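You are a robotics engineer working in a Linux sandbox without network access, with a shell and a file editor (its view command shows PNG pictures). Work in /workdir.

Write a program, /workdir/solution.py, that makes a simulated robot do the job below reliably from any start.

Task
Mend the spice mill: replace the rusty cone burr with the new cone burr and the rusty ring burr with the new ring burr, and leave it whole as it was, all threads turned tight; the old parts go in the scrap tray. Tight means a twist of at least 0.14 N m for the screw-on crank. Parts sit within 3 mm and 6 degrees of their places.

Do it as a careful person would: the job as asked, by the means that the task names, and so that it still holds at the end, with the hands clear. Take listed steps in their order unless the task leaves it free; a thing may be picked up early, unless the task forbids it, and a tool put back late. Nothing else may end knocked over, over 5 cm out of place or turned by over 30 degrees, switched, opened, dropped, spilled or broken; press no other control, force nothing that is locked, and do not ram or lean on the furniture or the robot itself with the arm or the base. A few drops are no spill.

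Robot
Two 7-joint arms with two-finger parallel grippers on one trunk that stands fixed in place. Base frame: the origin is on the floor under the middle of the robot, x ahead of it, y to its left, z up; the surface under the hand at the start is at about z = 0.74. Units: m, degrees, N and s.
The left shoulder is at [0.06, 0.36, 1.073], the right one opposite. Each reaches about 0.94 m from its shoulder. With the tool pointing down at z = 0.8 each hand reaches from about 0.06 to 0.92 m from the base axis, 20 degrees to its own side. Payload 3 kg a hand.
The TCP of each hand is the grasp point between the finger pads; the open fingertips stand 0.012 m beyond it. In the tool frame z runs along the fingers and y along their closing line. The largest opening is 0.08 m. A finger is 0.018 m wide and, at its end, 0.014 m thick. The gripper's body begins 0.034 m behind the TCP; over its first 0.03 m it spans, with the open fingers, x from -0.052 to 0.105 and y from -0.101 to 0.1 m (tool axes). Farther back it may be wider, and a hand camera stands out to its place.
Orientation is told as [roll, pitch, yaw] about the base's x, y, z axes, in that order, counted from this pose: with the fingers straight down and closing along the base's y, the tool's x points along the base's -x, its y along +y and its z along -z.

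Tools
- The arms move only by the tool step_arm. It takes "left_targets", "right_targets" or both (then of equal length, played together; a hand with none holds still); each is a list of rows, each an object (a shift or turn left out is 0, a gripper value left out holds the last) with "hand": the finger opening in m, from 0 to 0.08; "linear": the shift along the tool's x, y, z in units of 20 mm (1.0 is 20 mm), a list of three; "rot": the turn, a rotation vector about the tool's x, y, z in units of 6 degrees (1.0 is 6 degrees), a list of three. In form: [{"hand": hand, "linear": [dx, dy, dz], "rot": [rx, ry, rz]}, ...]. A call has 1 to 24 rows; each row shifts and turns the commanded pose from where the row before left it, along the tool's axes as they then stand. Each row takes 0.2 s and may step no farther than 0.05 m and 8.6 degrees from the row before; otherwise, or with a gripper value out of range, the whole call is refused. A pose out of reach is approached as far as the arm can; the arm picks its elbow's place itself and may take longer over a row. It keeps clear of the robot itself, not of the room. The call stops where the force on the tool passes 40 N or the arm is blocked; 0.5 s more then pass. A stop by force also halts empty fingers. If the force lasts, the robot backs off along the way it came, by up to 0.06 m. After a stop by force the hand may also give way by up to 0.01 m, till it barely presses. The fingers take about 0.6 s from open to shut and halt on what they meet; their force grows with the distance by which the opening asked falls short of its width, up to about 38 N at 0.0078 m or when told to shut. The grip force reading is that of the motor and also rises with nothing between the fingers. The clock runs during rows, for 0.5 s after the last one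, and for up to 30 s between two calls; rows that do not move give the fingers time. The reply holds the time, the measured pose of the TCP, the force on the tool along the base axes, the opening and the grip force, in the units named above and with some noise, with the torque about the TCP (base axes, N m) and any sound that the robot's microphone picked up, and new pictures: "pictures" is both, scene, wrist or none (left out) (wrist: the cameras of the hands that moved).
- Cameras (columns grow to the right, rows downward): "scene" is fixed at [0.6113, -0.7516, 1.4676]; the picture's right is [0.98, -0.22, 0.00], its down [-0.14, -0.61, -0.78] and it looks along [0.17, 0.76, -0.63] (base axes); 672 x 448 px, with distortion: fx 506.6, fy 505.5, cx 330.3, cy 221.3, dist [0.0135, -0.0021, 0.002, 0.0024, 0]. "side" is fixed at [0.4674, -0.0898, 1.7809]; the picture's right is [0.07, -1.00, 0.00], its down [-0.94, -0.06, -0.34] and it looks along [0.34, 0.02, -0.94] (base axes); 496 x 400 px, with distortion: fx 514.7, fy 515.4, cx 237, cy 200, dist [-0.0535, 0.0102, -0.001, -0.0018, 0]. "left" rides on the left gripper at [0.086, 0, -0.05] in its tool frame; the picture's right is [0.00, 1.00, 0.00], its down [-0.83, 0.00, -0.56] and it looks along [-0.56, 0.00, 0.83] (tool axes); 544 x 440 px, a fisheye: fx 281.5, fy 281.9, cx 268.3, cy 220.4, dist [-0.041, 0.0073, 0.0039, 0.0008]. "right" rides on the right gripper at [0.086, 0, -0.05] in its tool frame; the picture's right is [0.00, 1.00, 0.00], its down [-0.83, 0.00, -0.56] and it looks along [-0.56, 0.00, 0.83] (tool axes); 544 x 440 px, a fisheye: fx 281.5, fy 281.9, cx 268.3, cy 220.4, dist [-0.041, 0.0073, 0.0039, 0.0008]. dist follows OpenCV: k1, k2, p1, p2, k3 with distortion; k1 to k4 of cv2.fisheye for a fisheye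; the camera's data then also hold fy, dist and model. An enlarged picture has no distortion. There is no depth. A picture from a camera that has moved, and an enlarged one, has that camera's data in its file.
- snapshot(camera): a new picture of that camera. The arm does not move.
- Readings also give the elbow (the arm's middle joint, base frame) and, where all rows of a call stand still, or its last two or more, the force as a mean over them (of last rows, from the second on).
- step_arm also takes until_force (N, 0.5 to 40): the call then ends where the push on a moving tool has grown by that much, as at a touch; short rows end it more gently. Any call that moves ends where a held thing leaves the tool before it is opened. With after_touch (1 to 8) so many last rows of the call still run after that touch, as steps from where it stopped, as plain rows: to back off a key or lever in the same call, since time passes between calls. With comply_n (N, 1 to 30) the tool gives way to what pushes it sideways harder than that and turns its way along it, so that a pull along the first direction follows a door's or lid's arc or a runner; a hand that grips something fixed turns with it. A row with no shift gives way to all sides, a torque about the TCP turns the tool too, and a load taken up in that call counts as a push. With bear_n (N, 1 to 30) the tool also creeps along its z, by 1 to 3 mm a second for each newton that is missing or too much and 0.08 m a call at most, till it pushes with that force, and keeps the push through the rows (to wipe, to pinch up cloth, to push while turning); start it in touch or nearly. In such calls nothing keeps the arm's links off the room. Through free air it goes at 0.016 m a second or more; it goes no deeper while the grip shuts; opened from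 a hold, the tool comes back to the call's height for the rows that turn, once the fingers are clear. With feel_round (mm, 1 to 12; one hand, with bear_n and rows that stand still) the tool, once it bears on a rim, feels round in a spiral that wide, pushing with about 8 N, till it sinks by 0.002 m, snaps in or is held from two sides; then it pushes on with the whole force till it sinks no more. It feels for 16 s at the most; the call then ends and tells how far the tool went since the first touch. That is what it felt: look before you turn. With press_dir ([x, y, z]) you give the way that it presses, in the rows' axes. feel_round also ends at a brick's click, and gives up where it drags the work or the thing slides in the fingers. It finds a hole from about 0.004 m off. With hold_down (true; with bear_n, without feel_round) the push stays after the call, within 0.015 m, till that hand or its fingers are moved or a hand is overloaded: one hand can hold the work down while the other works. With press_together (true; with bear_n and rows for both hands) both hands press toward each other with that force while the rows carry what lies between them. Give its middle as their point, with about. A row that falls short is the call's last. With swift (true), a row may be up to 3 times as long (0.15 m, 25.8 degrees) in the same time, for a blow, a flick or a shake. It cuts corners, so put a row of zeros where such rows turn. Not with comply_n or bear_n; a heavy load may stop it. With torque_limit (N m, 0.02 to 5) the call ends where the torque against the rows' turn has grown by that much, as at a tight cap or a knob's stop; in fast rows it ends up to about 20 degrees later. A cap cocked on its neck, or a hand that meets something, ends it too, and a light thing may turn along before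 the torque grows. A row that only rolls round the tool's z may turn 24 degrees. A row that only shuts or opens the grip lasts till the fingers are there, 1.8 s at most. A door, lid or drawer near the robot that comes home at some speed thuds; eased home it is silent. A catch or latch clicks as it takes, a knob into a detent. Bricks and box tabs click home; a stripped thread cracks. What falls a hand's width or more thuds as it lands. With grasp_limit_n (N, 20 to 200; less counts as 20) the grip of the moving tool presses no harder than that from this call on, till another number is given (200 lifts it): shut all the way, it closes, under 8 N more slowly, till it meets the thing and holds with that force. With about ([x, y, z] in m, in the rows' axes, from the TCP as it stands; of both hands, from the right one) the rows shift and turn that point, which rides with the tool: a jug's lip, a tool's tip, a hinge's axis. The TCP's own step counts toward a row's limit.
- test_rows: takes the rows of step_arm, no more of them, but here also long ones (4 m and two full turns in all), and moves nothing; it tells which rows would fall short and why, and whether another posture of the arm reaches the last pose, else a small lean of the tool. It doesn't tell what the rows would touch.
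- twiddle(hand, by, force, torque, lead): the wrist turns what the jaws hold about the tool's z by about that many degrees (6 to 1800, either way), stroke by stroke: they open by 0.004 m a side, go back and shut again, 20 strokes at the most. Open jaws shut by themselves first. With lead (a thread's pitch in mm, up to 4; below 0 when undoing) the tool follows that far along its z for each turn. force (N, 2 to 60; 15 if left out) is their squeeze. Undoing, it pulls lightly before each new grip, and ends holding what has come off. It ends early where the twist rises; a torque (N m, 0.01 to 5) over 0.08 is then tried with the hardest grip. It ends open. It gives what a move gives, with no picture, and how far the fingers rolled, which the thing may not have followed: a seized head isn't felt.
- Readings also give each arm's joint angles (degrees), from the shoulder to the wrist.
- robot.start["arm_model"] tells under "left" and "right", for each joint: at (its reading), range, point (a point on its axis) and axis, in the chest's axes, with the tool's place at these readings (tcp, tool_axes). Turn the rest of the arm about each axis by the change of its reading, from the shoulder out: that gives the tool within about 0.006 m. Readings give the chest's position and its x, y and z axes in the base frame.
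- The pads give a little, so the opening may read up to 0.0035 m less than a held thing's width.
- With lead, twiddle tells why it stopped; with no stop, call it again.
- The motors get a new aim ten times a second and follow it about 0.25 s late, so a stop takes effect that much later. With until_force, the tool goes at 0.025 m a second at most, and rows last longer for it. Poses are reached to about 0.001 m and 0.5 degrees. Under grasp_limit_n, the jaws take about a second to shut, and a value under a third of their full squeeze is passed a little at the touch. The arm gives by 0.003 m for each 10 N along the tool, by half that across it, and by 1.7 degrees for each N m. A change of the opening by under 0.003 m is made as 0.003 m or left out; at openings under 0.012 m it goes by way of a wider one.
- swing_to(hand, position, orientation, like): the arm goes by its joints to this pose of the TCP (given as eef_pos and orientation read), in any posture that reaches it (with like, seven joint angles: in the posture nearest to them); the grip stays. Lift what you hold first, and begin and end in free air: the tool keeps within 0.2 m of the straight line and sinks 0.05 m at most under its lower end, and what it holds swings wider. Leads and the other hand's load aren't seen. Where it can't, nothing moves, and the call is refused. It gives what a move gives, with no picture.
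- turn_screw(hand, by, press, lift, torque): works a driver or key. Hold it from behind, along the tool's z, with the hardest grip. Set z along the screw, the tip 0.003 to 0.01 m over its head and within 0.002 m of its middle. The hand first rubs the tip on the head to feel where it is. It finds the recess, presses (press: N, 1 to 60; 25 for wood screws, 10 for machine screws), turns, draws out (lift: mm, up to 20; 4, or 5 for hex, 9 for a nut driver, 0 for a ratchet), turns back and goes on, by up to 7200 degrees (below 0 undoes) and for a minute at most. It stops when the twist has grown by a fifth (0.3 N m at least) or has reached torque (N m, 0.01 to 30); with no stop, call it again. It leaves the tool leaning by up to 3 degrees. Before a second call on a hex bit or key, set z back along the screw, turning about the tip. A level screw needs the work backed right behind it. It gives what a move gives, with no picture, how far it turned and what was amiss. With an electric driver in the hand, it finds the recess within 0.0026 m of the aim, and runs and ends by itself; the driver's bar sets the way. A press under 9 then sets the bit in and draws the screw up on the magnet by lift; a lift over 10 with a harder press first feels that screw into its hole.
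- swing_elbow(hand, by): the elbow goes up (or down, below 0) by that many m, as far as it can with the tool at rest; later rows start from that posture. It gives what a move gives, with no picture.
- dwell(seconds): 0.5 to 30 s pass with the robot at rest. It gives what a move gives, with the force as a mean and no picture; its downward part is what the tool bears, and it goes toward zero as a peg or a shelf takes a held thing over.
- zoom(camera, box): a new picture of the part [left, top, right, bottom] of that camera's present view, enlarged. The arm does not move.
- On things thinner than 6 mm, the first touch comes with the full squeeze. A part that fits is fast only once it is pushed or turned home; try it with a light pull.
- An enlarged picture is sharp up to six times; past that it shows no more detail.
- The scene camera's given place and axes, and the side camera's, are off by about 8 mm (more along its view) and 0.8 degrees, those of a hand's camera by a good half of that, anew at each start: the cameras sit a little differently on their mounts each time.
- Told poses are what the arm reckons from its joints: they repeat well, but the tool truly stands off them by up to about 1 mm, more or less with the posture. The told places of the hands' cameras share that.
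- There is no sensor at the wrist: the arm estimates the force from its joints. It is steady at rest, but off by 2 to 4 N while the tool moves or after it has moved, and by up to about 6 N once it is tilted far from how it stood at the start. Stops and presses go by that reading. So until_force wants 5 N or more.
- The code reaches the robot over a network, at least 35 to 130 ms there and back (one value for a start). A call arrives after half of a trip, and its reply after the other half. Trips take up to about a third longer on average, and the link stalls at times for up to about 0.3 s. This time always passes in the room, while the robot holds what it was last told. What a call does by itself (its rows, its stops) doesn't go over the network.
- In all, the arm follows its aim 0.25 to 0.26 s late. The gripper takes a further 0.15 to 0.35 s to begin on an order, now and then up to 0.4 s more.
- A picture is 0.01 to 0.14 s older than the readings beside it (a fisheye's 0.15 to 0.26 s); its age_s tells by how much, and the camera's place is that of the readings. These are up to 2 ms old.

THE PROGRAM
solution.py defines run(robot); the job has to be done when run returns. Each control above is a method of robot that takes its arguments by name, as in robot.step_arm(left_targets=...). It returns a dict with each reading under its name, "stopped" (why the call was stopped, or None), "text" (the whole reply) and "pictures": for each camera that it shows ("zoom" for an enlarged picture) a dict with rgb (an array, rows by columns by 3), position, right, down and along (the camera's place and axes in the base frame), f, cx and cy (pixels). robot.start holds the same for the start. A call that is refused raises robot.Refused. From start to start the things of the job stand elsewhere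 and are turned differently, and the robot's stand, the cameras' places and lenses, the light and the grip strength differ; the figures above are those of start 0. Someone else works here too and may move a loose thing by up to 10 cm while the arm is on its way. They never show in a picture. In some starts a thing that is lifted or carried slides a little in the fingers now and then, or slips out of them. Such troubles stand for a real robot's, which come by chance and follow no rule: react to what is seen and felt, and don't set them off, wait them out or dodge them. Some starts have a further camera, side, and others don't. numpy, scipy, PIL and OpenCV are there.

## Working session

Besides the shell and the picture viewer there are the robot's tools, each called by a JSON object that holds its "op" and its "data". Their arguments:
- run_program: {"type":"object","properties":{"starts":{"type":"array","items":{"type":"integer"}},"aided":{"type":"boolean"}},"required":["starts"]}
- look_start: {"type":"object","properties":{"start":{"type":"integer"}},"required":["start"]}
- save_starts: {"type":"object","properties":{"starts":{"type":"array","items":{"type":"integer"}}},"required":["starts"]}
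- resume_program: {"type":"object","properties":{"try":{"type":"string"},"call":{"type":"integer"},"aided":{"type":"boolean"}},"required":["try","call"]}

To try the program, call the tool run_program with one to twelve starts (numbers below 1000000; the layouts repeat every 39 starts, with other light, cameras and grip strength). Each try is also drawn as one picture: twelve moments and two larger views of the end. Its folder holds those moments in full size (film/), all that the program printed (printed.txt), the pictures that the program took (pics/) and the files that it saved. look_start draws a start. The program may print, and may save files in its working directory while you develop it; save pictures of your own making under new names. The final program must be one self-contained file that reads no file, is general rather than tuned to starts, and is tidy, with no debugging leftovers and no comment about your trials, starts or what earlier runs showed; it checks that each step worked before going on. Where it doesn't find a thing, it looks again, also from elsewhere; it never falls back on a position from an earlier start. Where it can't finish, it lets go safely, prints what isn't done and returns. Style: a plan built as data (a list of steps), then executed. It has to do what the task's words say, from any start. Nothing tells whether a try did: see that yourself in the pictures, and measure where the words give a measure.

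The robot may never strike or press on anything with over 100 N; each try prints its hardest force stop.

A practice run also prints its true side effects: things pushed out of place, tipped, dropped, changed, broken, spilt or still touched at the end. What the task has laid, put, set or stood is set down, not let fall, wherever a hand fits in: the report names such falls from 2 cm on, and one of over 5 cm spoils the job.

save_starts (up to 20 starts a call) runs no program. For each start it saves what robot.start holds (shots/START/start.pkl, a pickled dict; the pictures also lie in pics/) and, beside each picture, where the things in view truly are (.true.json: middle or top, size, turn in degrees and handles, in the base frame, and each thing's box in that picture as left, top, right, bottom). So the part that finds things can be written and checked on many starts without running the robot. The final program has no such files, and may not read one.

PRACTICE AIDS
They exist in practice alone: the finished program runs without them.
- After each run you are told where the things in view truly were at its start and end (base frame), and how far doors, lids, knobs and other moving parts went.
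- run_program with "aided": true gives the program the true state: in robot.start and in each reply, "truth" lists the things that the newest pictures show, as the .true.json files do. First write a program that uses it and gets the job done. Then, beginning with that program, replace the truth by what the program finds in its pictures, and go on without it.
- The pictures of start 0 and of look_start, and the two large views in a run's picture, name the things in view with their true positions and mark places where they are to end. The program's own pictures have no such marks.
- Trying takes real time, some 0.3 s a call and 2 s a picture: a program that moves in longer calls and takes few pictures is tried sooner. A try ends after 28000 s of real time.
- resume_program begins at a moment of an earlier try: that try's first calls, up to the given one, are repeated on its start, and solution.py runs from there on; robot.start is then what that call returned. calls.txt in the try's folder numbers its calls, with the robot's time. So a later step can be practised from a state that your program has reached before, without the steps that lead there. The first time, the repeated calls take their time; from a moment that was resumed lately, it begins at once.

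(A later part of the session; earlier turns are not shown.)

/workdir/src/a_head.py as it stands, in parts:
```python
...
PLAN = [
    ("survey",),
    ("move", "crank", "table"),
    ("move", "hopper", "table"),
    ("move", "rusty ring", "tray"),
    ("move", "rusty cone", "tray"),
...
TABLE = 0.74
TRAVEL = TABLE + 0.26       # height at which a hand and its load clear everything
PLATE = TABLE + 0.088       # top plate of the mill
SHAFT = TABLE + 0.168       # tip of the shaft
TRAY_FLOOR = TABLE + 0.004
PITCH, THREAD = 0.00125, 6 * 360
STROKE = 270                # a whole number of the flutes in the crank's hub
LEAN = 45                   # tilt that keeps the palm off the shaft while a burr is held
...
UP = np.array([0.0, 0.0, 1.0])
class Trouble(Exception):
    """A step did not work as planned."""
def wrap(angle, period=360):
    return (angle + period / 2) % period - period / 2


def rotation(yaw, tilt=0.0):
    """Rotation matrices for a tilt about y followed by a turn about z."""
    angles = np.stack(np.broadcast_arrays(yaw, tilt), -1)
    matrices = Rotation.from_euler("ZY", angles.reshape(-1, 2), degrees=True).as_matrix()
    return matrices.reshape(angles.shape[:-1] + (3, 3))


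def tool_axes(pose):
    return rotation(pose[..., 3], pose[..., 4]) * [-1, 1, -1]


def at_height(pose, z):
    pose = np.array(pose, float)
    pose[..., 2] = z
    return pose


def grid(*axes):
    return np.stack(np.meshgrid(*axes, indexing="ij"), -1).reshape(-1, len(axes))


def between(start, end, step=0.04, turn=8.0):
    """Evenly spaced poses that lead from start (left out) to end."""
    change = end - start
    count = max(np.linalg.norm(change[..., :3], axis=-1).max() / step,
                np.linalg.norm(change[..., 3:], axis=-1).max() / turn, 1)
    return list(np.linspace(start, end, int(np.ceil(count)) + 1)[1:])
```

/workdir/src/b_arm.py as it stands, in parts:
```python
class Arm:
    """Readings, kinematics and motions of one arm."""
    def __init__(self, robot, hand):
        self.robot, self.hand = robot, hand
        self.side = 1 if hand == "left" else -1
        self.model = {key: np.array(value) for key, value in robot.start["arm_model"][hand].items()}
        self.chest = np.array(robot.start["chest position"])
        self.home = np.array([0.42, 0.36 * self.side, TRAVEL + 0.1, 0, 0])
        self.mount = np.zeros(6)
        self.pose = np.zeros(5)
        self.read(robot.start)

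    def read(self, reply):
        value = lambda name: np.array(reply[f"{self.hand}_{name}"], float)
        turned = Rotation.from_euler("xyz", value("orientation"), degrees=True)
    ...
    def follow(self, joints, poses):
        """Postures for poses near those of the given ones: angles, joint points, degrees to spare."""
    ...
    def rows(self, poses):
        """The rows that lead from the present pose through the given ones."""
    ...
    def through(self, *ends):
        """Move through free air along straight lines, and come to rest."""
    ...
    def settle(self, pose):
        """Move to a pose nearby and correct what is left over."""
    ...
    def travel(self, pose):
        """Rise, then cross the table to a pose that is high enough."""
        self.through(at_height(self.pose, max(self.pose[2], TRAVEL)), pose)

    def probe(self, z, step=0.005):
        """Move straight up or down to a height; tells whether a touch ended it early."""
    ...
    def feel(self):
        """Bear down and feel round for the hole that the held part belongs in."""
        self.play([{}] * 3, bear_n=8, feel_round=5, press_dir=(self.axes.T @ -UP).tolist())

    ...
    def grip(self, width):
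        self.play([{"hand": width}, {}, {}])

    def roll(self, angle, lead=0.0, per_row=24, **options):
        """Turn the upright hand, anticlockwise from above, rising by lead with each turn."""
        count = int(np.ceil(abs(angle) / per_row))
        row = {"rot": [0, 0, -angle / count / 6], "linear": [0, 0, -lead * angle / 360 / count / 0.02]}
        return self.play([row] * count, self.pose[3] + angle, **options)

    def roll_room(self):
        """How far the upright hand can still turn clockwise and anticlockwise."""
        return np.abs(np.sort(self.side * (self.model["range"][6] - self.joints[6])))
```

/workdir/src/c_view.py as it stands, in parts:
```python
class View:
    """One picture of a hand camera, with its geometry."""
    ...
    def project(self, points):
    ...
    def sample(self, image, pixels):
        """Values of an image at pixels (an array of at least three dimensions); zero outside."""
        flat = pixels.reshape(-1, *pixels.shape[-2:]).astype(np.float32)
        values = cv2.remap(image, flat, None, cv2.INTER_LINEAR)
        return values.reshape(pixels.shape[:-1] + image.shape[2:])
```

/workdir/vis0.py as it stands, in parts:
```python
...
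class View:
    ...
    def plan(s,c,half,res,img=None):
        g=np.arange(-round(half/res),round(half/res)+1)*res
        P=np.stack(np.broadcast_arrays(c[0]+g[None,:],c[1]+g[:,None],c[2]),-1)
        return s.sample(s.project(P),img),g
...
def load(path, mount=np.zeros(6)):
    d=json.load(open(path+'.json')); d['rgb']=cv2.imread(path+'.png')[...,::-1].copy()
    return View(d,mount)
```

View /workdir/m1.png

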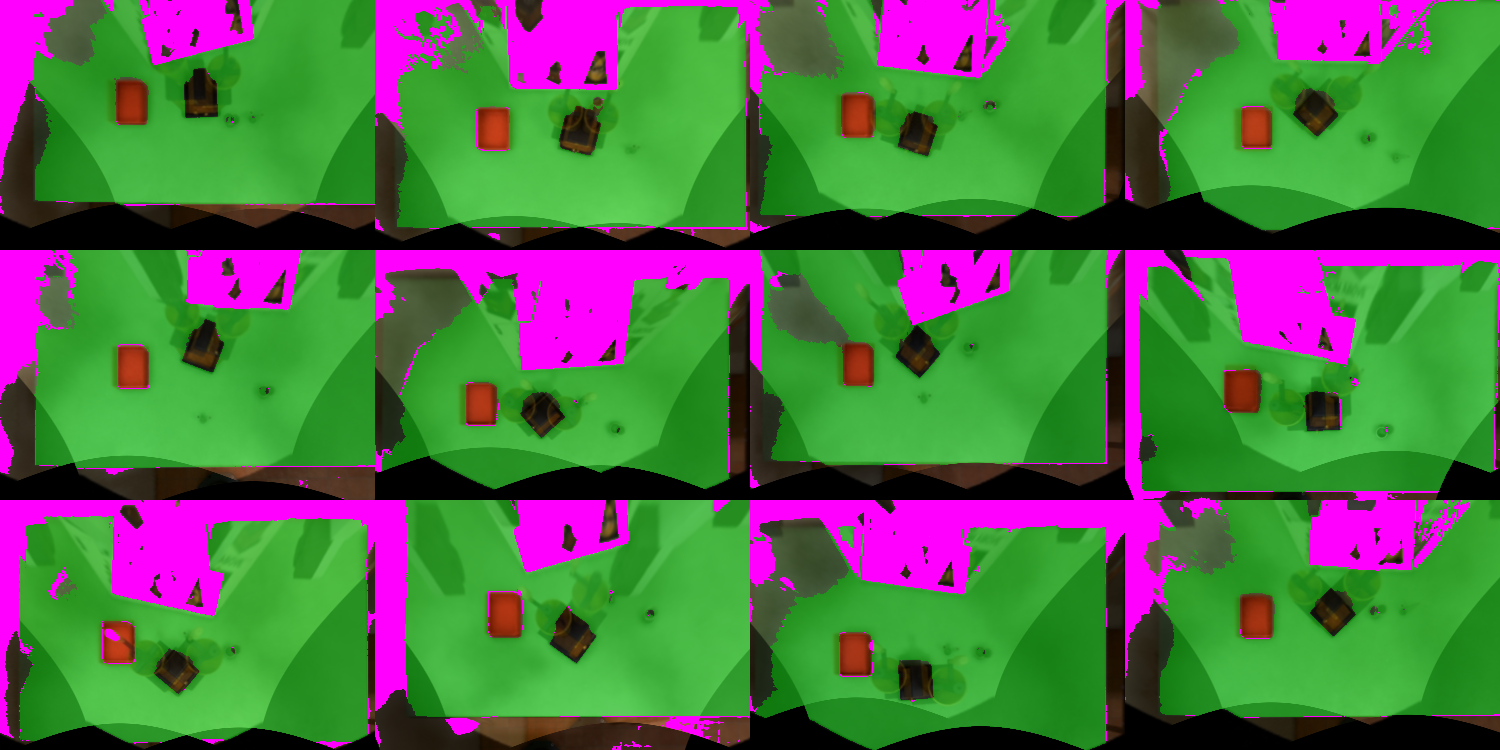

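```bash
cd /workdir && cat > src/e_room.py <<'EOF'


class TableMap:
    """The table from above: where it is bare, and where pale, tall things (the leaflet, walls) stand."""

    CELL = 0.004
    CORNER = np.array([0.15, -0.9])

    def __init__(self):
        self.cells = self.CORNER + self.CELL * grid(np.arange(280), np.arange(420)).reshape(280, 420, 2)
        self.bare = np.zeros(self.cells.shape[:2], bool)
        self.pale = self.bare.copy()

    def top_view(self, view, image):
        return view.sample(image, view.project(np.dstack([self.cells, np.full(self.bare.shape, TABLE)])))

    def add(self, view):
        colour = np.log(self.top_view(view, cv2.GaussianBlur(view.rgb.astype(np.float32), (0, 0), 1)) + 4)
        middle = (np.abs(self.cells - [0.6, 0]) < [0.18, 0.45]).all(-1) & (colour.max(-1) > 3)
        red, green, blue = np.moveaxis(colour - np.median(colour[middle], 0), -1, 0)
        bare = (green - red > -0.09) & (green - blue > -0.12) & (green > -1)
        self.bare |= bare
        self.pale |= ~bare & (np.minimum(green, blue) > -0.5)
        tall = cv2.morphologyEx(np.uint8(self.pale & ~self.bare), cv2.MORPH_OPEN, np.ones((7, 7)))
        taken = cv2.morphologyEx(np.uint8(~self.bare), cv2.MORPH_OPEN, np.ones((3, 3)))
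        self.to_tall, self.to_taken = (self.CELL * cv2.distanceTransform(1 - mask, cv2.DIST_L2, 5)
                                       for mask in (tall, taken))

    def lookup(self, layer, points):
        index = np.round((points[..., :2] - self.CORNER) / self.CELL).astype(int).clip(0, np.array(layer.shape) - 1)
        return layer[index[..., 0], index[..., 1]]

    def gap(self, points):
        """Distance of points from the tall things, which lean back a little."""
        height = points[..., 2] - TABLE
        away = self.lookup(self.to_tall, points)
        return np.maximum(away + 0.3 * np.minimum(height, 0.27), height - 0.27)


def hand_balls(opening):
    """Balls [x, y, z, radius] that cover the hand, in tool axes from the middle of the pads."""
    balls = [(0, side * (opening / 2 + y), z, 0.013) for side in (-1, 1) for y, z in ((0.005, 0), (0.016, -0.022))]
    balls += [(0, y, z, 0.029) for y in np.linspace(-0.078, 0.078, 7) for z in (-0.064, -0.098)]
    balls += [(-0.04, 0, -0.061, 0.019), (-0.04, 0, -0.08, 0.019), (0.092, 0, -0.071, 0.03),
              (0, 0, -0.14, 0.05), (0, -0.06, -0.145, 0.035), (0, 0, -0.19, 0.06)]
    return np.array(balls)


def block_gap(points, middle, yaw, half, radius, top):
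    """Distance of points from an upright block with rounded corners that stands on the table."""
    local = (points[..., :2] - middle[:2]) @ rotation(yaw)[:2, :2]
    across = np.linalg.norm(np.maximum(np.abs(local) - half, 0), axis=-1) - radius
    return np.hypot(np.maximum(across, 0), np.maximum(points[..., 2] - top, 0))
EOF
cat > src/d_things.py <<'EOF'


class Thing:
    """Something on the table; place is the middle of its foot."""

    def __init__(self, name, where, **measures):
        self.name, self.where = name, where
        self.place, self.yaw = None, 0.0
        self.__dict__.update(measures)

    def blocks(self):
        """Blocks (middle, yaw, half sizes, corner radius, top) that cover it."""
        if self.name == "mill":
            return [(self.place, self.yaw, 0.066, 0.008, PLATE), (self.place, 0, 0, 0.005, SHAFT)]
        if self.name == "tray":
            walls = (((0.078, 0), (0, 0.058)), ((0, 0.058), (0.078, 0)))
            return [(self.place + side * rotation(self.yaw) @ [*middle, 0], self.yaw, half, 0.002, TABLE + 0.018)
                    for middle, half in walls for side in (-1, 1)]
        return [(self.place, 0, 0, self.radius, self.place[2] + self.height)]


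def make_things():
    """seat: height of the foot on the mill; entry: how far above that the part meets the mill;
    hold: height of the pads above the foot; turns: yaws of the hand, from the part's, that grip it."""
    ring = dict(radius=0.023, height=0.024, seat=PLATE, entry=0.02, hold=0.022, width=0.0455, opening=0.07,
                tilt=LEAN, turns=np.arange(0, 360, 10), keyed=False)
    cone = dict(radius=0.0145, height=0.042, seat=PLATE, entry=0.08, hold=0.037, width=0.0164, opening=0.045,
                tilt=LEAN, turns=np.arange(0, 360, 10), keyed=False)
    things = [
        Thing("mill", "table"),
        Thing("tray", "table"),
        Thing("crank", "mill", radius=0.078, height=0.038, seat=PLATE + 0.068, entry=0.012, hold=0.018,
              width=0.0272, opening=0.044, tilt=0, turns=np.arange(15, 360, 30), keyed=True),
        Thing("hopper", "mill", radius=0.051, height=0.062, seat=PLATE + 0.006, entry=0.03, hold=0.055,
              width=0.0217, opening=0.038, tilt=0, turns=np.array([0, 180]), keyed=True),
        Thing("rusty ring", "mill", **ring),
        Thing("rusty cone", "mill", **cone),
        Thing("new ring", "table", **ring),
        Thing("new cone", "table", **cone),
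    ]
    return {thing.name: thing for thing in things}
EOF
cat > src/g_plan.py <<'EOF'


class Planner:
    """Chooses arms, hand poses and parking places."""

    def __init__(self, robot, arms, things, table):
        self.robot, self.arms, self.things, self.table = robot, arms, things, table

    def clearance(self, arm, poses, joint_points, part):
        """Least gap between the arm and the things, leaving out those that it is working on."""
        balls = hand_balls(part.opening if part else 0.08)
        points = np.hstack([poses[:, None, :3] + balls[:, :3] @ tool_axes(poses).swapaxes(1, 2),
                            joint_points[:, 4:5], 0.7 * joint_points[:, 4:5] + 0.3 * joint_points[:, 3:4]])
        gap = self.table.gap(points)
        mill = self.things["mill"]
        for thing in self.things.values():
            if thing is not part and thing.place is not None and thing.where != "hand":
                gaps = np.min([block_gap(points, *block) for block in thing.blocks()], 0)
                if part and (thing is mill or thing.where == "mill"):
                    gaps[np.linalg.norm(poses[:, :2] - mill.place[:2], axis=1) < 0.01] = 1
                gap = np.minimum(gap, gaps)
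        for other in self.arms:
            if other is not arm:
                away = np.linalg.norm(points[..., :2] - other.home[:2], axis=-1) - 0.12
                gap = np.minimum(gap, np.maximum(away, other.home[2] - 0.02 - points[..., 2]))
        return (gap - np.r_[balls[:, 3], 0.075, 0.07]).min(1)

    def route(self, arm, targets, roll):
        """Corners of the way from the hand up, across and down to each target, with a roll there."""
        start = np.broadcast_to(arm.pose, targets.shape)
        return [start, at_height(start, max(arm.pose[2], TRAVEL)),
                at_height(targets, np.maximum(targets[..., 2], TRAVEL)), targets, targets + [0, 0, 0, roll, 0]]

    def rate(self, arm, targets, part=None, roll=0):
        """Each target with its yaw wound the better way round, and a score that is positive if it can be reached."""
        near = wrap(targets[:, 3] - arm.pose[3])
        both = np.vstack([targets, targets])
        both[:, 3] = arm.pose[3] + np.r_[near, near - 360 * np.sign(near)]
        joints, score = np.tile(arm.joints, (len(both), 1)), np.ones(len(both))
        corners = self.route(arm, both, roll)
        for leg, (start, end) in enumerate(zip(corners, corners[1:])):
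            for poses in between(start, end, 0.04, 15):
                joints, points, spare = arm.follow(joints, poses)
                score = np.minimum(score, (spare - 3) / (25 if leg > 1 else 1))
                if leg > 1 or (leg == 1 and np.array_equal(poses, end)):
                    score = np.minimum(score, (self.clearance(arm, poses, points, part) - 0.002) / 0.03)
        score *= 1 - np.abs(both[:, 3] - arm.pose[3]) / 3600
        better = score.reshape(2, -1).argmax(0) * len(targets) + np.arange(len(targets))
        return both[better], score[better]

    def confirm(self, arm, targets, scores):
        """The best target that the robot, too, says it can reach; or None."""
        for index in np.argsort(-scores)[:8]:
            if scores[index] <= 0:
                break
            corners = self.route(arm, targets[index], 0)
            poses = [corners[1], *np.linspace(corners[1], corners[2], 17)[1:], corners[3]]
            reply = self.robot.test_rows(**{f"{arm.hand}_targets": arm.rows(poses)})
            if not any("fall short" in key for key in reply):
                return targets[index]
        return None

    def free_spots(self, part, count=12):
        """Bare places on the table for a part, well away from everything else yet near the mill."""
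        spots = grid(np.arange(0.36, 0.82, 0.05), np.arange(-0.6, 0.46, 0.05), [TABLE])
        room = self.table.lookup(self.table.to_taken, spots) + 0.05
        for thing in self.things.values():
            if thing is not part and thing.place is not None:
                room = np.minimum(room, np.min([block_gap(spots, *block) for block in thing.blocks()], 0))
        room -= part.radius
        merit = np.minimum(room, 0.13) - 0.1 * np.linalg.norm(spots - self.things["mill"].place, axis=1)
        return spots[[index for index in np.argsort(-merit) if room[index] > 0.03][:count]]

    def tray_spots(self, part):
        tray = self.things["tray"]
        spots = tray.place + grid([-0.04, 0, 0.04], [-0.018, 0, 0.018], [TRAY_FLOOR - TABLE]) @ rotation(tray.yaw).T
        for other in self.things.values():
            if other.where == "tray" and other is not part:
                spots = spots[np.linalg.norm(spots - other.place, axis=1) > part.radius + other.radius + 0.015]
        return spots

    def grasps(self, part, tilt):
        return np.array([[*part.place + part.hold * UP, part.yaw + turn, tilt] for turn in part.turns])

    def places(self, part, goal, tilt, turns):
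        """Hand poses that put a part, held at one of the turns, down at a goal."""
        mill = self.things["mill"]
        if goal == "mill":
            spots = [at_height(mill.place, part.seat)]
            yaws = mill.yaw + part.built + np.asarray(turns) if part.keyed else part.turns
        else:
            spots = self.tray_spots(part) if goal == "tray" else self.free_spots(part)
            yaws = np.arange(0, 360, 20 if tilt else 60)
        return np.array([[*spot + part.hold * UP, yaw, tilt] for spot in spots for yaw in yaws]).reshape(-1, 5)

    def rate_places(self, arm, part, goal, tilt, turns):
        targets = self.places(part, goal, tilt, turns)
        if not len(targets):
            raise Trouble(f"there is no room for the {part.name}")
        targets, scores = self.rate(arm, targets, part, -150 if (part.name, goal) == ("crank", "mill") else 0)
        return targets, scores * np.linspace(1, 0.9 if goal == "table" else 1, len(scores))

    def transfer(self, part, goal):
        """Arm, grasp and next stop for a part: the goal if one arm can do it, else a place on the way."""
        tilts = {part.tilt, 0} if part.where != "mill" else {part.tilt}
        for stop, tilts in ((goal, [part.tilt]), ("table", tilts)):
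            options = []
            for arm in self.arms:
                for tilt in tilts:
                    grasps, scores = self.rate(arm, self.grasps(part, tilt), part)
                    if scores.max() > 0:
                        onward = self.rate_places(arm, part, stop, tilt, part.turns)[1]
                        scores = np.minimum(scores, onward if part.keyed and stop == "mill" else onward.max())
                        options.append((scores.max() + 0.2 * (arm.hand == part.last_hand), arm, grasps, scores))
            for _, arm, grasps, scores in sorted(options, key=lambda option: -option[0]):
                grasp = self.confirm(arm, grasps, scores)
                if grasp is not None:
                    return arm, grasp, stop
        raise Trouble(f"no arm can take the {part.name}")
EOF
sed -i 's/self.place, self.yaw = None, 0.0/self.place, self.yaw, self.last_hand = None, 0.0, None/' src/d_things.py
cat > src/h_job.py <<'EOF'


class Job:
    """The steps of the plan."""

    def __init__(self, robot):
        self.arms = [Arm(robot, "right"), Arm(robot, "left")]
        self.things = make_things()
        self.mill = self.things["mill"]
        self.table = TableMap()
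        self.eyes = Eyes(self.things, self.table)
        self.planner = Planner(robot, self.arms, self.things, self.table)

    def take_turn(self, arm):
        """Send the other arm home."""
        for other in self.arms:
            if other is not arm and np.linalg.norm(other.pose[:3] - other.home[:3]) > 0.01:
                other.travel(other.home)

    def survey(self):
        for arm in self.arms:
            arm.through(np.array([0.45, 0.27 * arm.side - 0.05, TABLE + 0.42, 0, -8]))
        self.eyes.survey([arm.snapshot() for arm in self.arms])
        for part in self.things.values():
            if part.where == "mill":
                part.built = part.yaw - self.mill.yaw

    def move(self, name, goal):
        part = self.things[name]
        for _ in range(6):
            arm, grasp, stop = self.planner.transfer(part, goal)
            log("transfer", name, arm.hand, grasp, stop)
            self.take_turn(arm)
            self.calibrate(arm)
            if self.pick(arm, part, grasp):
                self.put(arm, part, stop)
            if part.where == goal:
                return
        raise Trouble(f"the {name} did not get to the {goal}")

    def calibrate(self, arm):
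        pass

    def pick(self, arm, part, grasp):
        """Look, go down, grip and lift; False if the part is no longer where the grasp was planned."""
        planned, turn = part.place, grasp[3] - part.yaw
        arm.travel(at_height(grasp, TRAVEL))
        arm.grip(part.opening)
        for above in (0.045, 0.03):
            if not self.eyes.sight(arm, part) or np.linalg.norm(part.place - planned) > 0.012:
                arm.through(at_height(arm.pose, TRAVEL))
                return False
            grasp = np.array([*part.place + part.hold * UP, *grasp[3:]])
            if part.keyed:
                grasp[3] += wrap(part.yaw + turn - grasp[3])
            arm.settle(grasp + [0, 0, above, 0, 0])
        if arm.probe(grasp[2]):
            raise Trouble(f"the hand met something above the {part.name}")
        arm.settle(grasp)
        arm.grip(0)
        self.check_grip(arm, part)
        if (part.name, part.where) == ("crank", "mill"):
            self.unscrew(arm, part)
        if part.where == "mill" and arm.probe(grasp[2] + part.entry + 0.006):
            raise Trouble(f"the {part.name} does not come off")
        part.where, part.last_hand = "hand", arm.hand
        part.turn = turn
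        part.offset = tool_axes(grasp).T @ (-part.hold * UP)
        arm.through(at_height(arm.pose, TRAVEL))
        self.check_grip(arm, part)
        return True

    def check_grip(self, arm, part):
        if abs(arm.width - part.width) > 0.003:
            raise Trouble(f"the {part.name} is not in the {arm.hand} hand ({arm.width})")

    def put(self, arm, part, goal):
        self.eyes.in_hand(arm, part)
        target = self.planner.confirm(arm, *self.planner.rate_places(arm, part, goal, round(arm.pose[4]), [part.turn]))
        log("put", part.name, target)
        if target is None:
            raise Trouble(f"the {arm.hand} arm cannot put the {part.name} down")
        spot = target[:3] - part.hold * UP
        arm.travel(at_height(target, TRAVEL))
        self.check_grip(arm, part)
        if goal != "table":
            base = self.things[goal]
            before = base.place
            if not self.eyes.sight(arm, base):
                raise Trouble(f"the {goal} is not to be seen")
            spot = spot + base.place - before
        for above in (0.04, 0.008):
            self.eyes.in_hand(arm, part)
            target[:3] = spot - tool_axes(target) @ part.offset
            height = target[2] + above + (part.entry if goal == "mill" else 0.01)
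            arm.settle(at_height(target, min(height, TRAVEL)))
        self.check_grip(arm, part)
        rest = target[2] + (PITCH * THREAD / 360 if (part.name, goal) == ("crank", "mill") else 0)
        touched = arm.probe(rest - 0.005, 0.003)
        log("touch", touched, (arm.pose[2] - rest) * 1000)
        if goal == "mill" and arm.pose[2] > rest + 0.0015:
            arm.feel()
            log("feel", (arm.pose[2] - rest) * 1000, (arm.pose - target)[:2] * 1000)
        if abs(arm.pose[2] - rest) > 0.003:
            raise Trouble(f"the {part.name} does not go down on the {goal}")
        if (part.name, goal) == ("crank", "mill"):
            self.screw(arm, part)
        arm.grip(part.opening)
        part.where, part.place = goal, spot
        part.yaw = arm.pose[3] - part.turn
        arm.through(at_height(arm.pose, arm.pose[2] + 0.045))
        self.eyes.sight(arm, part)
        arm.through(at_height(arm.pose, TRAVEL))

    def regrip(self, arm, crank, angle):
        """Let go of the hub, turn back and grip it again."""
        pose = arm.pose + [0, 0, 0, angle, 0]
        pose[:2] = self.hub[:2]
        arm.grip(crank.opening)
        arm.roll(angle)
        arm.settle(pose)
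        arm.grip(0)
        self.check_grip(arm, crank)

    def comes_off(self, arm):
        """Try the crank with a light pull; it stays in the hand, raised if it is free."""
        pose = arm.pose
        held = arm.probe(pose[2] + 0.006, 0.002)
        log("pull", held, (arm.pose[2] - pose[2]) * 1000)
        if held:
            arm.through(pose)
        return not held

    def unscrew(self, arm, crank):
        self.hub, turned = arm.pose, 0
        while turned < 2 * THREAD:
            stroke = min((arm.roll_room()[1] - 15) // 30 * 30, STROKE)
            if stroke > 0:
                arm.roll(stroke, PITCH)
                turned += stroke
            log("unscrew", turned, arm.pose, arm.width)
            if turned > THREAD - 360 and self.comes_off(arm):
                return
            self.regrip(arm, crank, -min((arm.roll_room()[0] - 15) // 30 * 30, STROKE))
        raise Trouble("the crank does not come off")

    def screw(self, arm, crank):
        self.hub, turned = arm.pose, 0
        while turned < THREAD + 60:
            stroke = min((arm.roll_room()[0] - 15) // 30 * 30, STROKE, THREAD + 60 - turned)
            if stroke > 0:
                arm.roll(-stroke, PITCH if turned else 0, **({} if turned else {"bear_n": 4}))
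                turned += stroke
            log("screw", turned, arm.pose, arm.width, arm.twist)
            self.eyes.in_hand(arm, crank)
            if turned < THREAD + 60:
                self.regrip(arm, crank, min((arm.roll_room()[1] - 15) // 30 * 30, STROKE))


def run(robot):
    job = Job(robot)
    for index, (action, *arguments) in enumerate(PLAN):
        try:
            getattr(job, action)(*arguments)
        except (Trouble, robot.Refused) as trouble:
            print(f"Stopped: {trouble}. Not done: {PLAN[index:]}")
            return
    print("The mill is mended.")
EOF
cat > src/dev_aided.py <<'EOF'


import pickle, time
np.set_printoptions(precision=4, suppress=True, linewidth=200)
NAMES = {"mill": "spice mill", "tray": "scrap", "crank": "screw-on crank", "hopper": "hopper", "rusty ring": "rusty ring burr",
         "rusty cone": "rusty cone burr", "new ring": "new ring burr", "new cone": "new cone burr"}
class D: truth = {}; t = 0; n = 0; shots = []; calls = 0; fresh = {}
def log(*a): print(f"[{D.t:.0f} #{D.calls}]", *[round(x, 4) if isinstance(x, float) else x for x in a], flush=True)
class Spy:
    def __init__(s, robot):
        s.robot = robot; s.start = robot.start; s.Refused = robot.Refused; s.note(robot.start)
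    def note(s, r):
        D.t = r.get('time', D.t)
        if r.get('truth'):
            D.fresh = {t['name']: t for t in r['truth']}; D.truth.update(D.fresh)
        return r
    def __getattr__(s, name):
        def call(**k):
            r = s.note(getattr(s.robot, name)(**k)); D.calls += 1
            if r.get('stopped') and 'as much as was asked' not in r['stopped']: log('STOP', name, r['stopped'][:90])
            for key in r:
                if 'sound' in key or 'hear' in key: log('SOUND', key, r[key])
            if name == 'test_rows' and any('fall short' in key for key in r): log('TEST', r['text'][:200])
            return r
        return call
def tpose(name):
    t = D.truth.get(NAMES[name])
    if t is None: return None
    if name == 'tray': return np.array([*t['top'][:2], TABLE]), t['yaw'] + 90
    c = np.array(t['centre']); yaw = t['yaw']; z = t['foot_top_z'][0]
    if name == 'mill':
        c = c - rotation(yaw) @ [0, -0.003, 0]
    if name == 'crank':
        yaw += 90; c = c - rotation(yaw) @ [0.0305, 0, 0]
    return np.array([c[0], c[1], z]), yaw
def record(tag, arm, name):
    D.shots.append(dict(tag=tag, hand=arm.hand, name=name, pose=arm.pose.copy(), axes=arm.axes.copy(), width=arm.width, truth=dict(D.fresh), t=D.t, calls=D.calls))
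    pickle.dump(D.shots, open('shots.pkl', 'wb'))
class Eyes:
    def __init__(s, things, table): s.things, s.table = things, table
    def survey(s, views):
        for v in views: s.table.add(v); record('survey', v.arm, None)
        for n, t in s.things.items(): t.place, t.yaw = tpose(n)
    def sight(s, arm, thing):
        arm.look(thing.place + UP * getattr(thing, 'height', 0.088 if thing.name == 'mill' else 0.02), 0.025 + {'mill': 0.075, 'tray': 0.09}.get(thing.name, getattr(thing, 'radius', 0)))
        if NAMES[thing.name] not in D.fresh: log('not in view', thing.name); arm.snapshot(); record('extra', arm, thing.name)
        record('sight', arm, thing.name)
        p, yaw = tpose(thing.name)
        if thing.name == 'mill' or thing.where == 'mill':
            for n in ('hopper', 'rusty cone', 'new cone'):
                if s.things[n].where == 'mill' and NAMES[n] in D.fresh: p[:2] = tpose(n)[0][:2]
        if np.linalg.norm(p - thing.place) > 0.004: log('MOVED', thing.name, p - thing.place, D.truth[NAMES[thing.name]].get('tilt'))
        thing.place, thing.yaw = p, yaw
        return True
    def in_hand(s, arm, part):
        arm.look(arm.pose[:3] - 0.3 * part.hold * UP, min(part.radius, 0.05) + 0.02); record('hand', arm, part.name)
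        p, yaw = tpose(part.name); off = arm.axes.T @ (p - arm.pose[:3]); t = D.truth[NAMES[part.name]]
        log('inhand', part.name, ((off - part.offset) * 1000).round(1), 'tilt', t['tilt'], 'w', arm.width, 'yaw', round(yaw), 'z', t['foot_top_z'][0])
        if np.linalg.norm(off - part.offset) > 0.0025: log('SLID'); part.offset = off
_run = run
def run(robot):
    _run(Spy(robot))
    robot.snapshot(camera='scene')
EOF
python3 - <<'EOF'
p='/workdir/src/b_arm.py'; s=open(p).read()
s=s.replace("""        self.read(robot.start)

""","""        self.read(robot.start)
        self.first_view, self.first_pose = View(self, robot.start["pictures"][hand]), (self.pose[:3], self.axes)

""",1)
s+='''
    def snapshot(self):
        return View(self, self.robot.snapshot(camera=self.hand)["pictures"][self.hand])

    def look(self, point, radius):
        """An enlarged picture of the ball of that radius round a point."""
        place, axes = self.first_pose
        ball = point + radius * np.vstack([np.eye(3), -np.eye(3), grid(*[[-0.577, 0.577]] * 3)])
        pixels = self.first_view.project(place + (ball - self.pose[:3]) @ self.axes @ axes.T)
        size = self.first_view.size
        low = np.clip(pixels.min(0), 20, size - 60)
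        high = np.clip(pixels.max(0), low + 40, size - 20)
        return View(self, self.robot.zoom(camera=self.hand, box=[int(edge) for edge in (*low, *high)])["pictures"]["zoom"])
'''
open(p,'w').write(s)
EOF
cat > build.sh <<'EOF'
#!/bin/bash
cd /workdir/src; cat "$@" > ../solution.py; python3 -m py_compile ../solution.py && wc -l ../solution.py
EOF
chmod +x build.sh; ./build.sh a_head.py b_arm.py c_view.py d_things.py e_room.py g_plan.py h_job.py dev_aided.py
cat > t_plan.py <<'EOF'
import json,glob,sys,time
exec(open('/workdir/solution.py').read())
class Rb:
    def test_rows(s,**k): return {}
for s in [int(a) for a in sys.argv[1:]]:
    rb=Rb(); rb.start=pickle.load(open(f'/workdir/shots/{s}/start.pkl','rb'))
    D.truth={}
    for f in glob.glob(f'shots/{s}/pics/*.true.json'): D.truth.update({t['name']:t for t in json.load(open(f))['things']})
    job=Job(rb)
    for a in job.arms: job.table.add(a.first_view)
    for n,t in job.things.items():
        t.place,t.yaw=tpose(n); t.built=t.yaw-job.mill.yaw
    for a in job.arms:
        q=a.joints[None]
        for p in between(a.pose,a.home): q,_,sp=a.follow(q,p[None])
        a.joints=q[0]; a.pose=a.home.copy()
    out=[]; t0=time.time()
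    for _,name,goal in PLAN[1:]:
        part=job.things[name]
        for k in range(3):
            try: arm,grasp,stop=job.planner.transfer(part,goal)
            except Trouble as e: out.append('FAIL '+name); break
            g=job.planner.rate(arm,grasp[None],part)[1][0]
            T,S=job.planner.rate_places(arm,part,stop,grasp[4],[grasp[3]-part.yaw]); i=S.argmax()
            part.yaw=T[i,3]-(grasp[3]-part.yaw); part.place=T[i,:3]-part.hold*UP; part.where=stop; part.last_hand=arm.hand
            out.append(f"{name[:1]+name.split()[-1][:2]}:{arm.hand[0].upper()} {g:.1f}/{S[i]:.1f}"+(f"@{part.place[0]:.2f},{part.place[1]:.2f}" if stop=='table' else ''))
            if stop==goal: break
    print(s,' | '.join(out),f'{time.time()-t0:.0f}s',flush=True)
EOF
(python3 t_plan.py 0 1 2 3 4 5 6 7 8 9 > /tmp/a.txt &  python3 t_plan.py 10 11 12 13 14 15 16 17 18 19 > /tmp/b.txt; wait); cat /tmp/a.txt /tmp/b.txt
```

```text
698 ../solution.py
0 ccr:R 0.9/1.0@0.76,-0.55 | hho:R 0.9/1.0@0.51,-0.15 | rri:L 0.7/0.4 | rco:L 0.7/0.4 | nco:R 1.0/1.0 | nri:R 0.9/1.0 | hho:R 1.0/0.9 | ccr:R 1.0/0.9 3s
1 ccr:R 1.0/1.0@0.56,-0.40 | hho:R 1.0/1.0@0.81,-0.50 | rri:L 0.8/0.4 | rco:L 0.8/0.4 | nco:R 1.0/1.0 | nri:R 1.0/1.0 | hho:R 1.0/1.0 | ccr:R 1.0/1.0 3s
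2 ccr:R 1.0/1.0@0.66,-0.40 | hho:L 1.0/1.0@0.56,0.35 | rri:L 1.0/0.4 | rco:R 1.0/0.4 | nco:R 1.0/1.0 | nri:R 1.0/1.0 | hho:L 1.0/1.0 | ccr:R 1.0/1.0 3s
3 ccr:R 1.0/1.0@0.81,-0.45 | hho:R 1.0/1.0@0.41,-0.05 | rri:L 0.6/0.4 | rco:L 0.6/0.4 | nco:R 1.0/1.0 | nri:R 0.1/1.0@0.56,-0.35 | nri:R 1.0/1.0 | hho:R 1.0/1.0 | ccr:R 1.0/1.0 4s
4 ccr:R 1.0/1.0@0.51,-0.25 | hho:R 1.0/1.0@0.71,-0.45 | rri:L 1.0/0.4 | rco:L 1.0/0.4 | nco:R 1.0/1.0 | nri:R 1.0/1.0 | hho:R 1.0/1.0 | ccr:R 1.0/1.0 3s
5 ccr:R 1.0/1.0@0.61,-0.45 | hho:L 1.0/1.0@0.51,0.45 | rri:L 1.0/0.4 | rco:L 1.0/0.3 | nco:R 1.0/1.0 | nri:R 1.0/1.0 | hho:L 1.0/1.0 | ccr:R 1.0/1.0 3s
6 ccr:R 1.0/1.0@0.76,-0.40 | hho:R 1.0/1.0@0.46,0.10 | rri:L 0.5/0.4 | rco:L 0.5/0.4 | nco:R 1.0/1.0 | nri:R 1.0/1.0 | hho:R 1.0/1.0 | ccr:R 1.0/1.0 3s
7 ccr:R 1.0/1.0@0.81,-0.45 | hho:R 1.0/1.0@0.46,0.00 | rri:L 0.7/0.4 | rco:L 0.8/0.4 | nco:R 1.0/1.0 | nri:R 1.0/1.0 | hho:R 1.0/1.0 | ccr:R 1.0/1.0 3s
8 ccr:R 1.0/1.0@0.76,-0.40 | hho:R 1.0/1.0@0.51,-0.45 | rri:L 0.8/0.4 | rco:L 0.8/0.4 | nco:L 0.0/1.0 | nri:R 1.0/1.0 | hho:R 1.0/1.0 | ccr:R 1.0/1.0 3s
9 ccr:R 1.0/1.0@0.71,-0.40 | hho:L 1.0/0.9@0.81,0.45 | rri:L 1.0/0.4 | rco:L 1.0/0.4 | nco:R 1.0/1.0 | nri:R 1.0/1.0 | hho:L 1.0/1.0 | ccr:R 1.0/1.0 3s
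10 ccr:R 1.0/1.0@0.81,-0.50 | hho:R 1.0/1.0@0.46,0.10 | rri:L 0.5/0.4 | rco:L 0.6/0.4 | nco:R 1.0/1.0 | nri:R 1.0/1.0 | hho:R 1.0/1.0 | ccr:R 1.0/1.0 3s
11 ccr:R 1.0/1.0@0.66,-0.45 | hho:L 1.0/1.0@0.81,0.45 | rri:L 1.0/0.4 | rco:L 1.0/0.4 | nco:R 1.0/1.0 | nri:R 1.0/1.0 | hho:L 1.0/1.0 | ccr:R 1.0/1.0 3s
12 ccr:R 1.0/1.0@0.76,-0.35 | hho:L 1.0/1.0@0.51,0.45 | rri:L 1.0/0.4 | rco:L 1.0/0.4 | nco:R 1.0/1.0 | nri:R 1.0/1.0 | hho:L 1.0/1.0 | ccr:R 1.0/1.0 3s
13 ccr:R 1.0/1.0@0.56,-0.35 | hho:R 1.0/1.0@0.81,-0.40 | rri:L 1.0/0.4 | rco:L 1.0/0.4 | nco:R 1.0/1.0 | nri:L 0.9/1.0 | hho:R 1.0/1.0 | ccr:R 1.0/1.0 3s
14 ccr:L 0.7/0.9@0.56,-0.20 | hho:L 0.7/1.0@0.46,0.15 | rri:L 1.0/0.4 | rco:L 1.0/0.4 | nco:R 1.0/1.0 | nri:R 1.0/1.0 | hho:L 1.0/0.7 | ccr:L 1.0/0.7 3s
15 ccr:R 1.0/1.0@0.71,-0.45 | hho:R 1.0/1.0@0.36,0.15 | rri:L 1.0/0.4 | rco:L 1.0/0.4 | nco:R 1.0/1.0 | nri:R 1.0/1.0 | hho:R 1.0/1.0 | ccr:R 1.0/1.0 3s
16 ccr:R 1.0/1.0@0.51,-0.45 | hho:R 1.0/1.0@0.76,-0.35 | rri:L 1.0/0.4 | rco:L 1.0/0.4 | nco:R 0.6/1.0 | nri:R 1.0/1.0 | hho:R 1.0/1.0 | ccr:R 1.0/1.0 3s
17 ccr:R 1.0/1.0@0.51,-0.50 | hho:R 1.0/1.0@0.46,0.10 | rri:L 0.4/0.4 | rco:L 1.0/0.4 | nco:R 1.0/1.0 | nri:R 1.0/1.0 | hho:R 1.0/1.0 | ccr:R 1.0/1.0 3s
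18 ccr:R 1.0/1.0@0.51,-0.45 | hho:L 1.0/1.0@0.71,0.05 | rri:R 1.0/0.4 | rco:L 1.0/0.4 | nco:R 1.0/1.0 | nri:R 1.0/1.0 | hho:L 1.0/1.0 | ccr:R 1.0/1.0 3s
19 ccr:R 1.0/1.0@0.51,-0.30 | hho:R 1.0/1.0@0.51,0.00 | rri:L 0.9/0.4 | rco:L 0.9/0.4 | nco:R 1.0/1.0 | nri:R 1.0/1.0 | hho:R 1.0/1.0 | ccr:R 1.0/1.0 3s
```

```bash
cd /workdir && python3 - <<'EOF'
p='src/g_plan.py'; s=open(p).read()
a=s.index('    def transfer(')
s=s[:a]+'''    def transfer(self, part, goal):
        """Arm, grasp and next stop for a part: the goal if one arm can do it well, else a place on the way."""
        ways = [(goal, part.tilt, 1.0)]
        if goal != "table":
            ways += [("table", tilt, 0.2) for tilt in {part.tilt, part.tilt if part.where == "mill" else 0}]
        options = []
        for arm in self.arms:
            for stop, tilt, worth in ways:
                grasps, scores = self.rate(arm, self.grasps(part, tilt), part)
                if scores.max() > 0:
                    onward = self.rate_places(arm, part, stop, tilt, part.turns)[1]
                    scores = np.minimum(scores, onward if part.keyed and stop == "mill" else onward.max())
                    options.append((scores.max() * worth * (1.3 if arm.calibrated else 1), arm, grasps, scores, stop))
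        for _, arm, grasps, scores, stop in sorted(options, key=lambda option: -option[0]):
            grasp = self.confirm(arm, grasps, scores)
            if grasp is not None:
                return arm, grasp, stop
        raise Trouble(f"no arm can take the {part.name}")
'''
s=s.replace("grid(np.arange(0.36, 0.82, 0.05), np.arange(-0.6, 0.46, 0.05), [TABLE])","grid(np.arange(0.38, 0.74, 0.035), np.arange(-0.56, 0.43, 0.035), [TABLE])")
s=s.replace("np.minimum(room, 0.13) - 0.1 *","np.minimum(room, 0.12) - 0.15 *")
open(p,'w').write(s)
p='src/b_arm.py'; s=open(p).read()
s=s.replace("self.mount = np.zeros(6)","self.mount, self.calibrated = np.zeros(6), False"); open(p,'w').write(s)
p='src/h_job.py'; s=open(p).read()
s=s.replace("""        pass
""","""        arm.calibrated = True
""").replace("""part.where, part.last_hand = "hand", arm.hand""","""part.where = "hand\""""); open(p,'w').write(s)
p='src/d_things.py'; s=open(p).read()
s=s.replace("self.place, self.yaw, self.last_hand = None, 0.0, None","self.place, self.yaw = None, 0.0"); open(p,'w').write(s)
EOF
./build.sh a_head.py b_arm.py c_view.py d_things.py e_room.py g_plan.py h_job.py dev_aided.py; python3 t_plan.py 3 8 14
```

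```text
699 ../solution.py
3 ccr:R 1.0/1.0@0.73,-0.49 | hho:R 1.0/1.0@0.42,-0.03 | rri:L 0.6/0.4 | rco:L 0.6/0.4 | nco:R 1.0/1.0 | nri:R 0.1/1.0@0.56,-0.31 | nri:R 1.0/1.0 | hho:R 1.0/1.0 | ccr:R 1.0/1.0 7s
8 ccr:R 1.0/1.0@0.73,-0.38 | hho:R 1.0/1.0@0.42,0.14 | rri:L 0.8/0.4 | rco:L 0.8/0.4 | nco:L 0.0/1.0 | nri:R 1.0/1.0 | hho:R 1.0/1.0 | ccr:R 1.0/1.0 6s
14 ccr:L 0.7/0.6@0.56,-0.21 | hho:L 0.7/1.0@0.49,0.18 | rri:L 1.0/0.4 | rco:L 1.0/0.4 | nco:R 1.0/1.0 | nri:R 1.0/1.0 | hho:L 1.0/0.7 | ccr:L 0.6/0.7 6s
```

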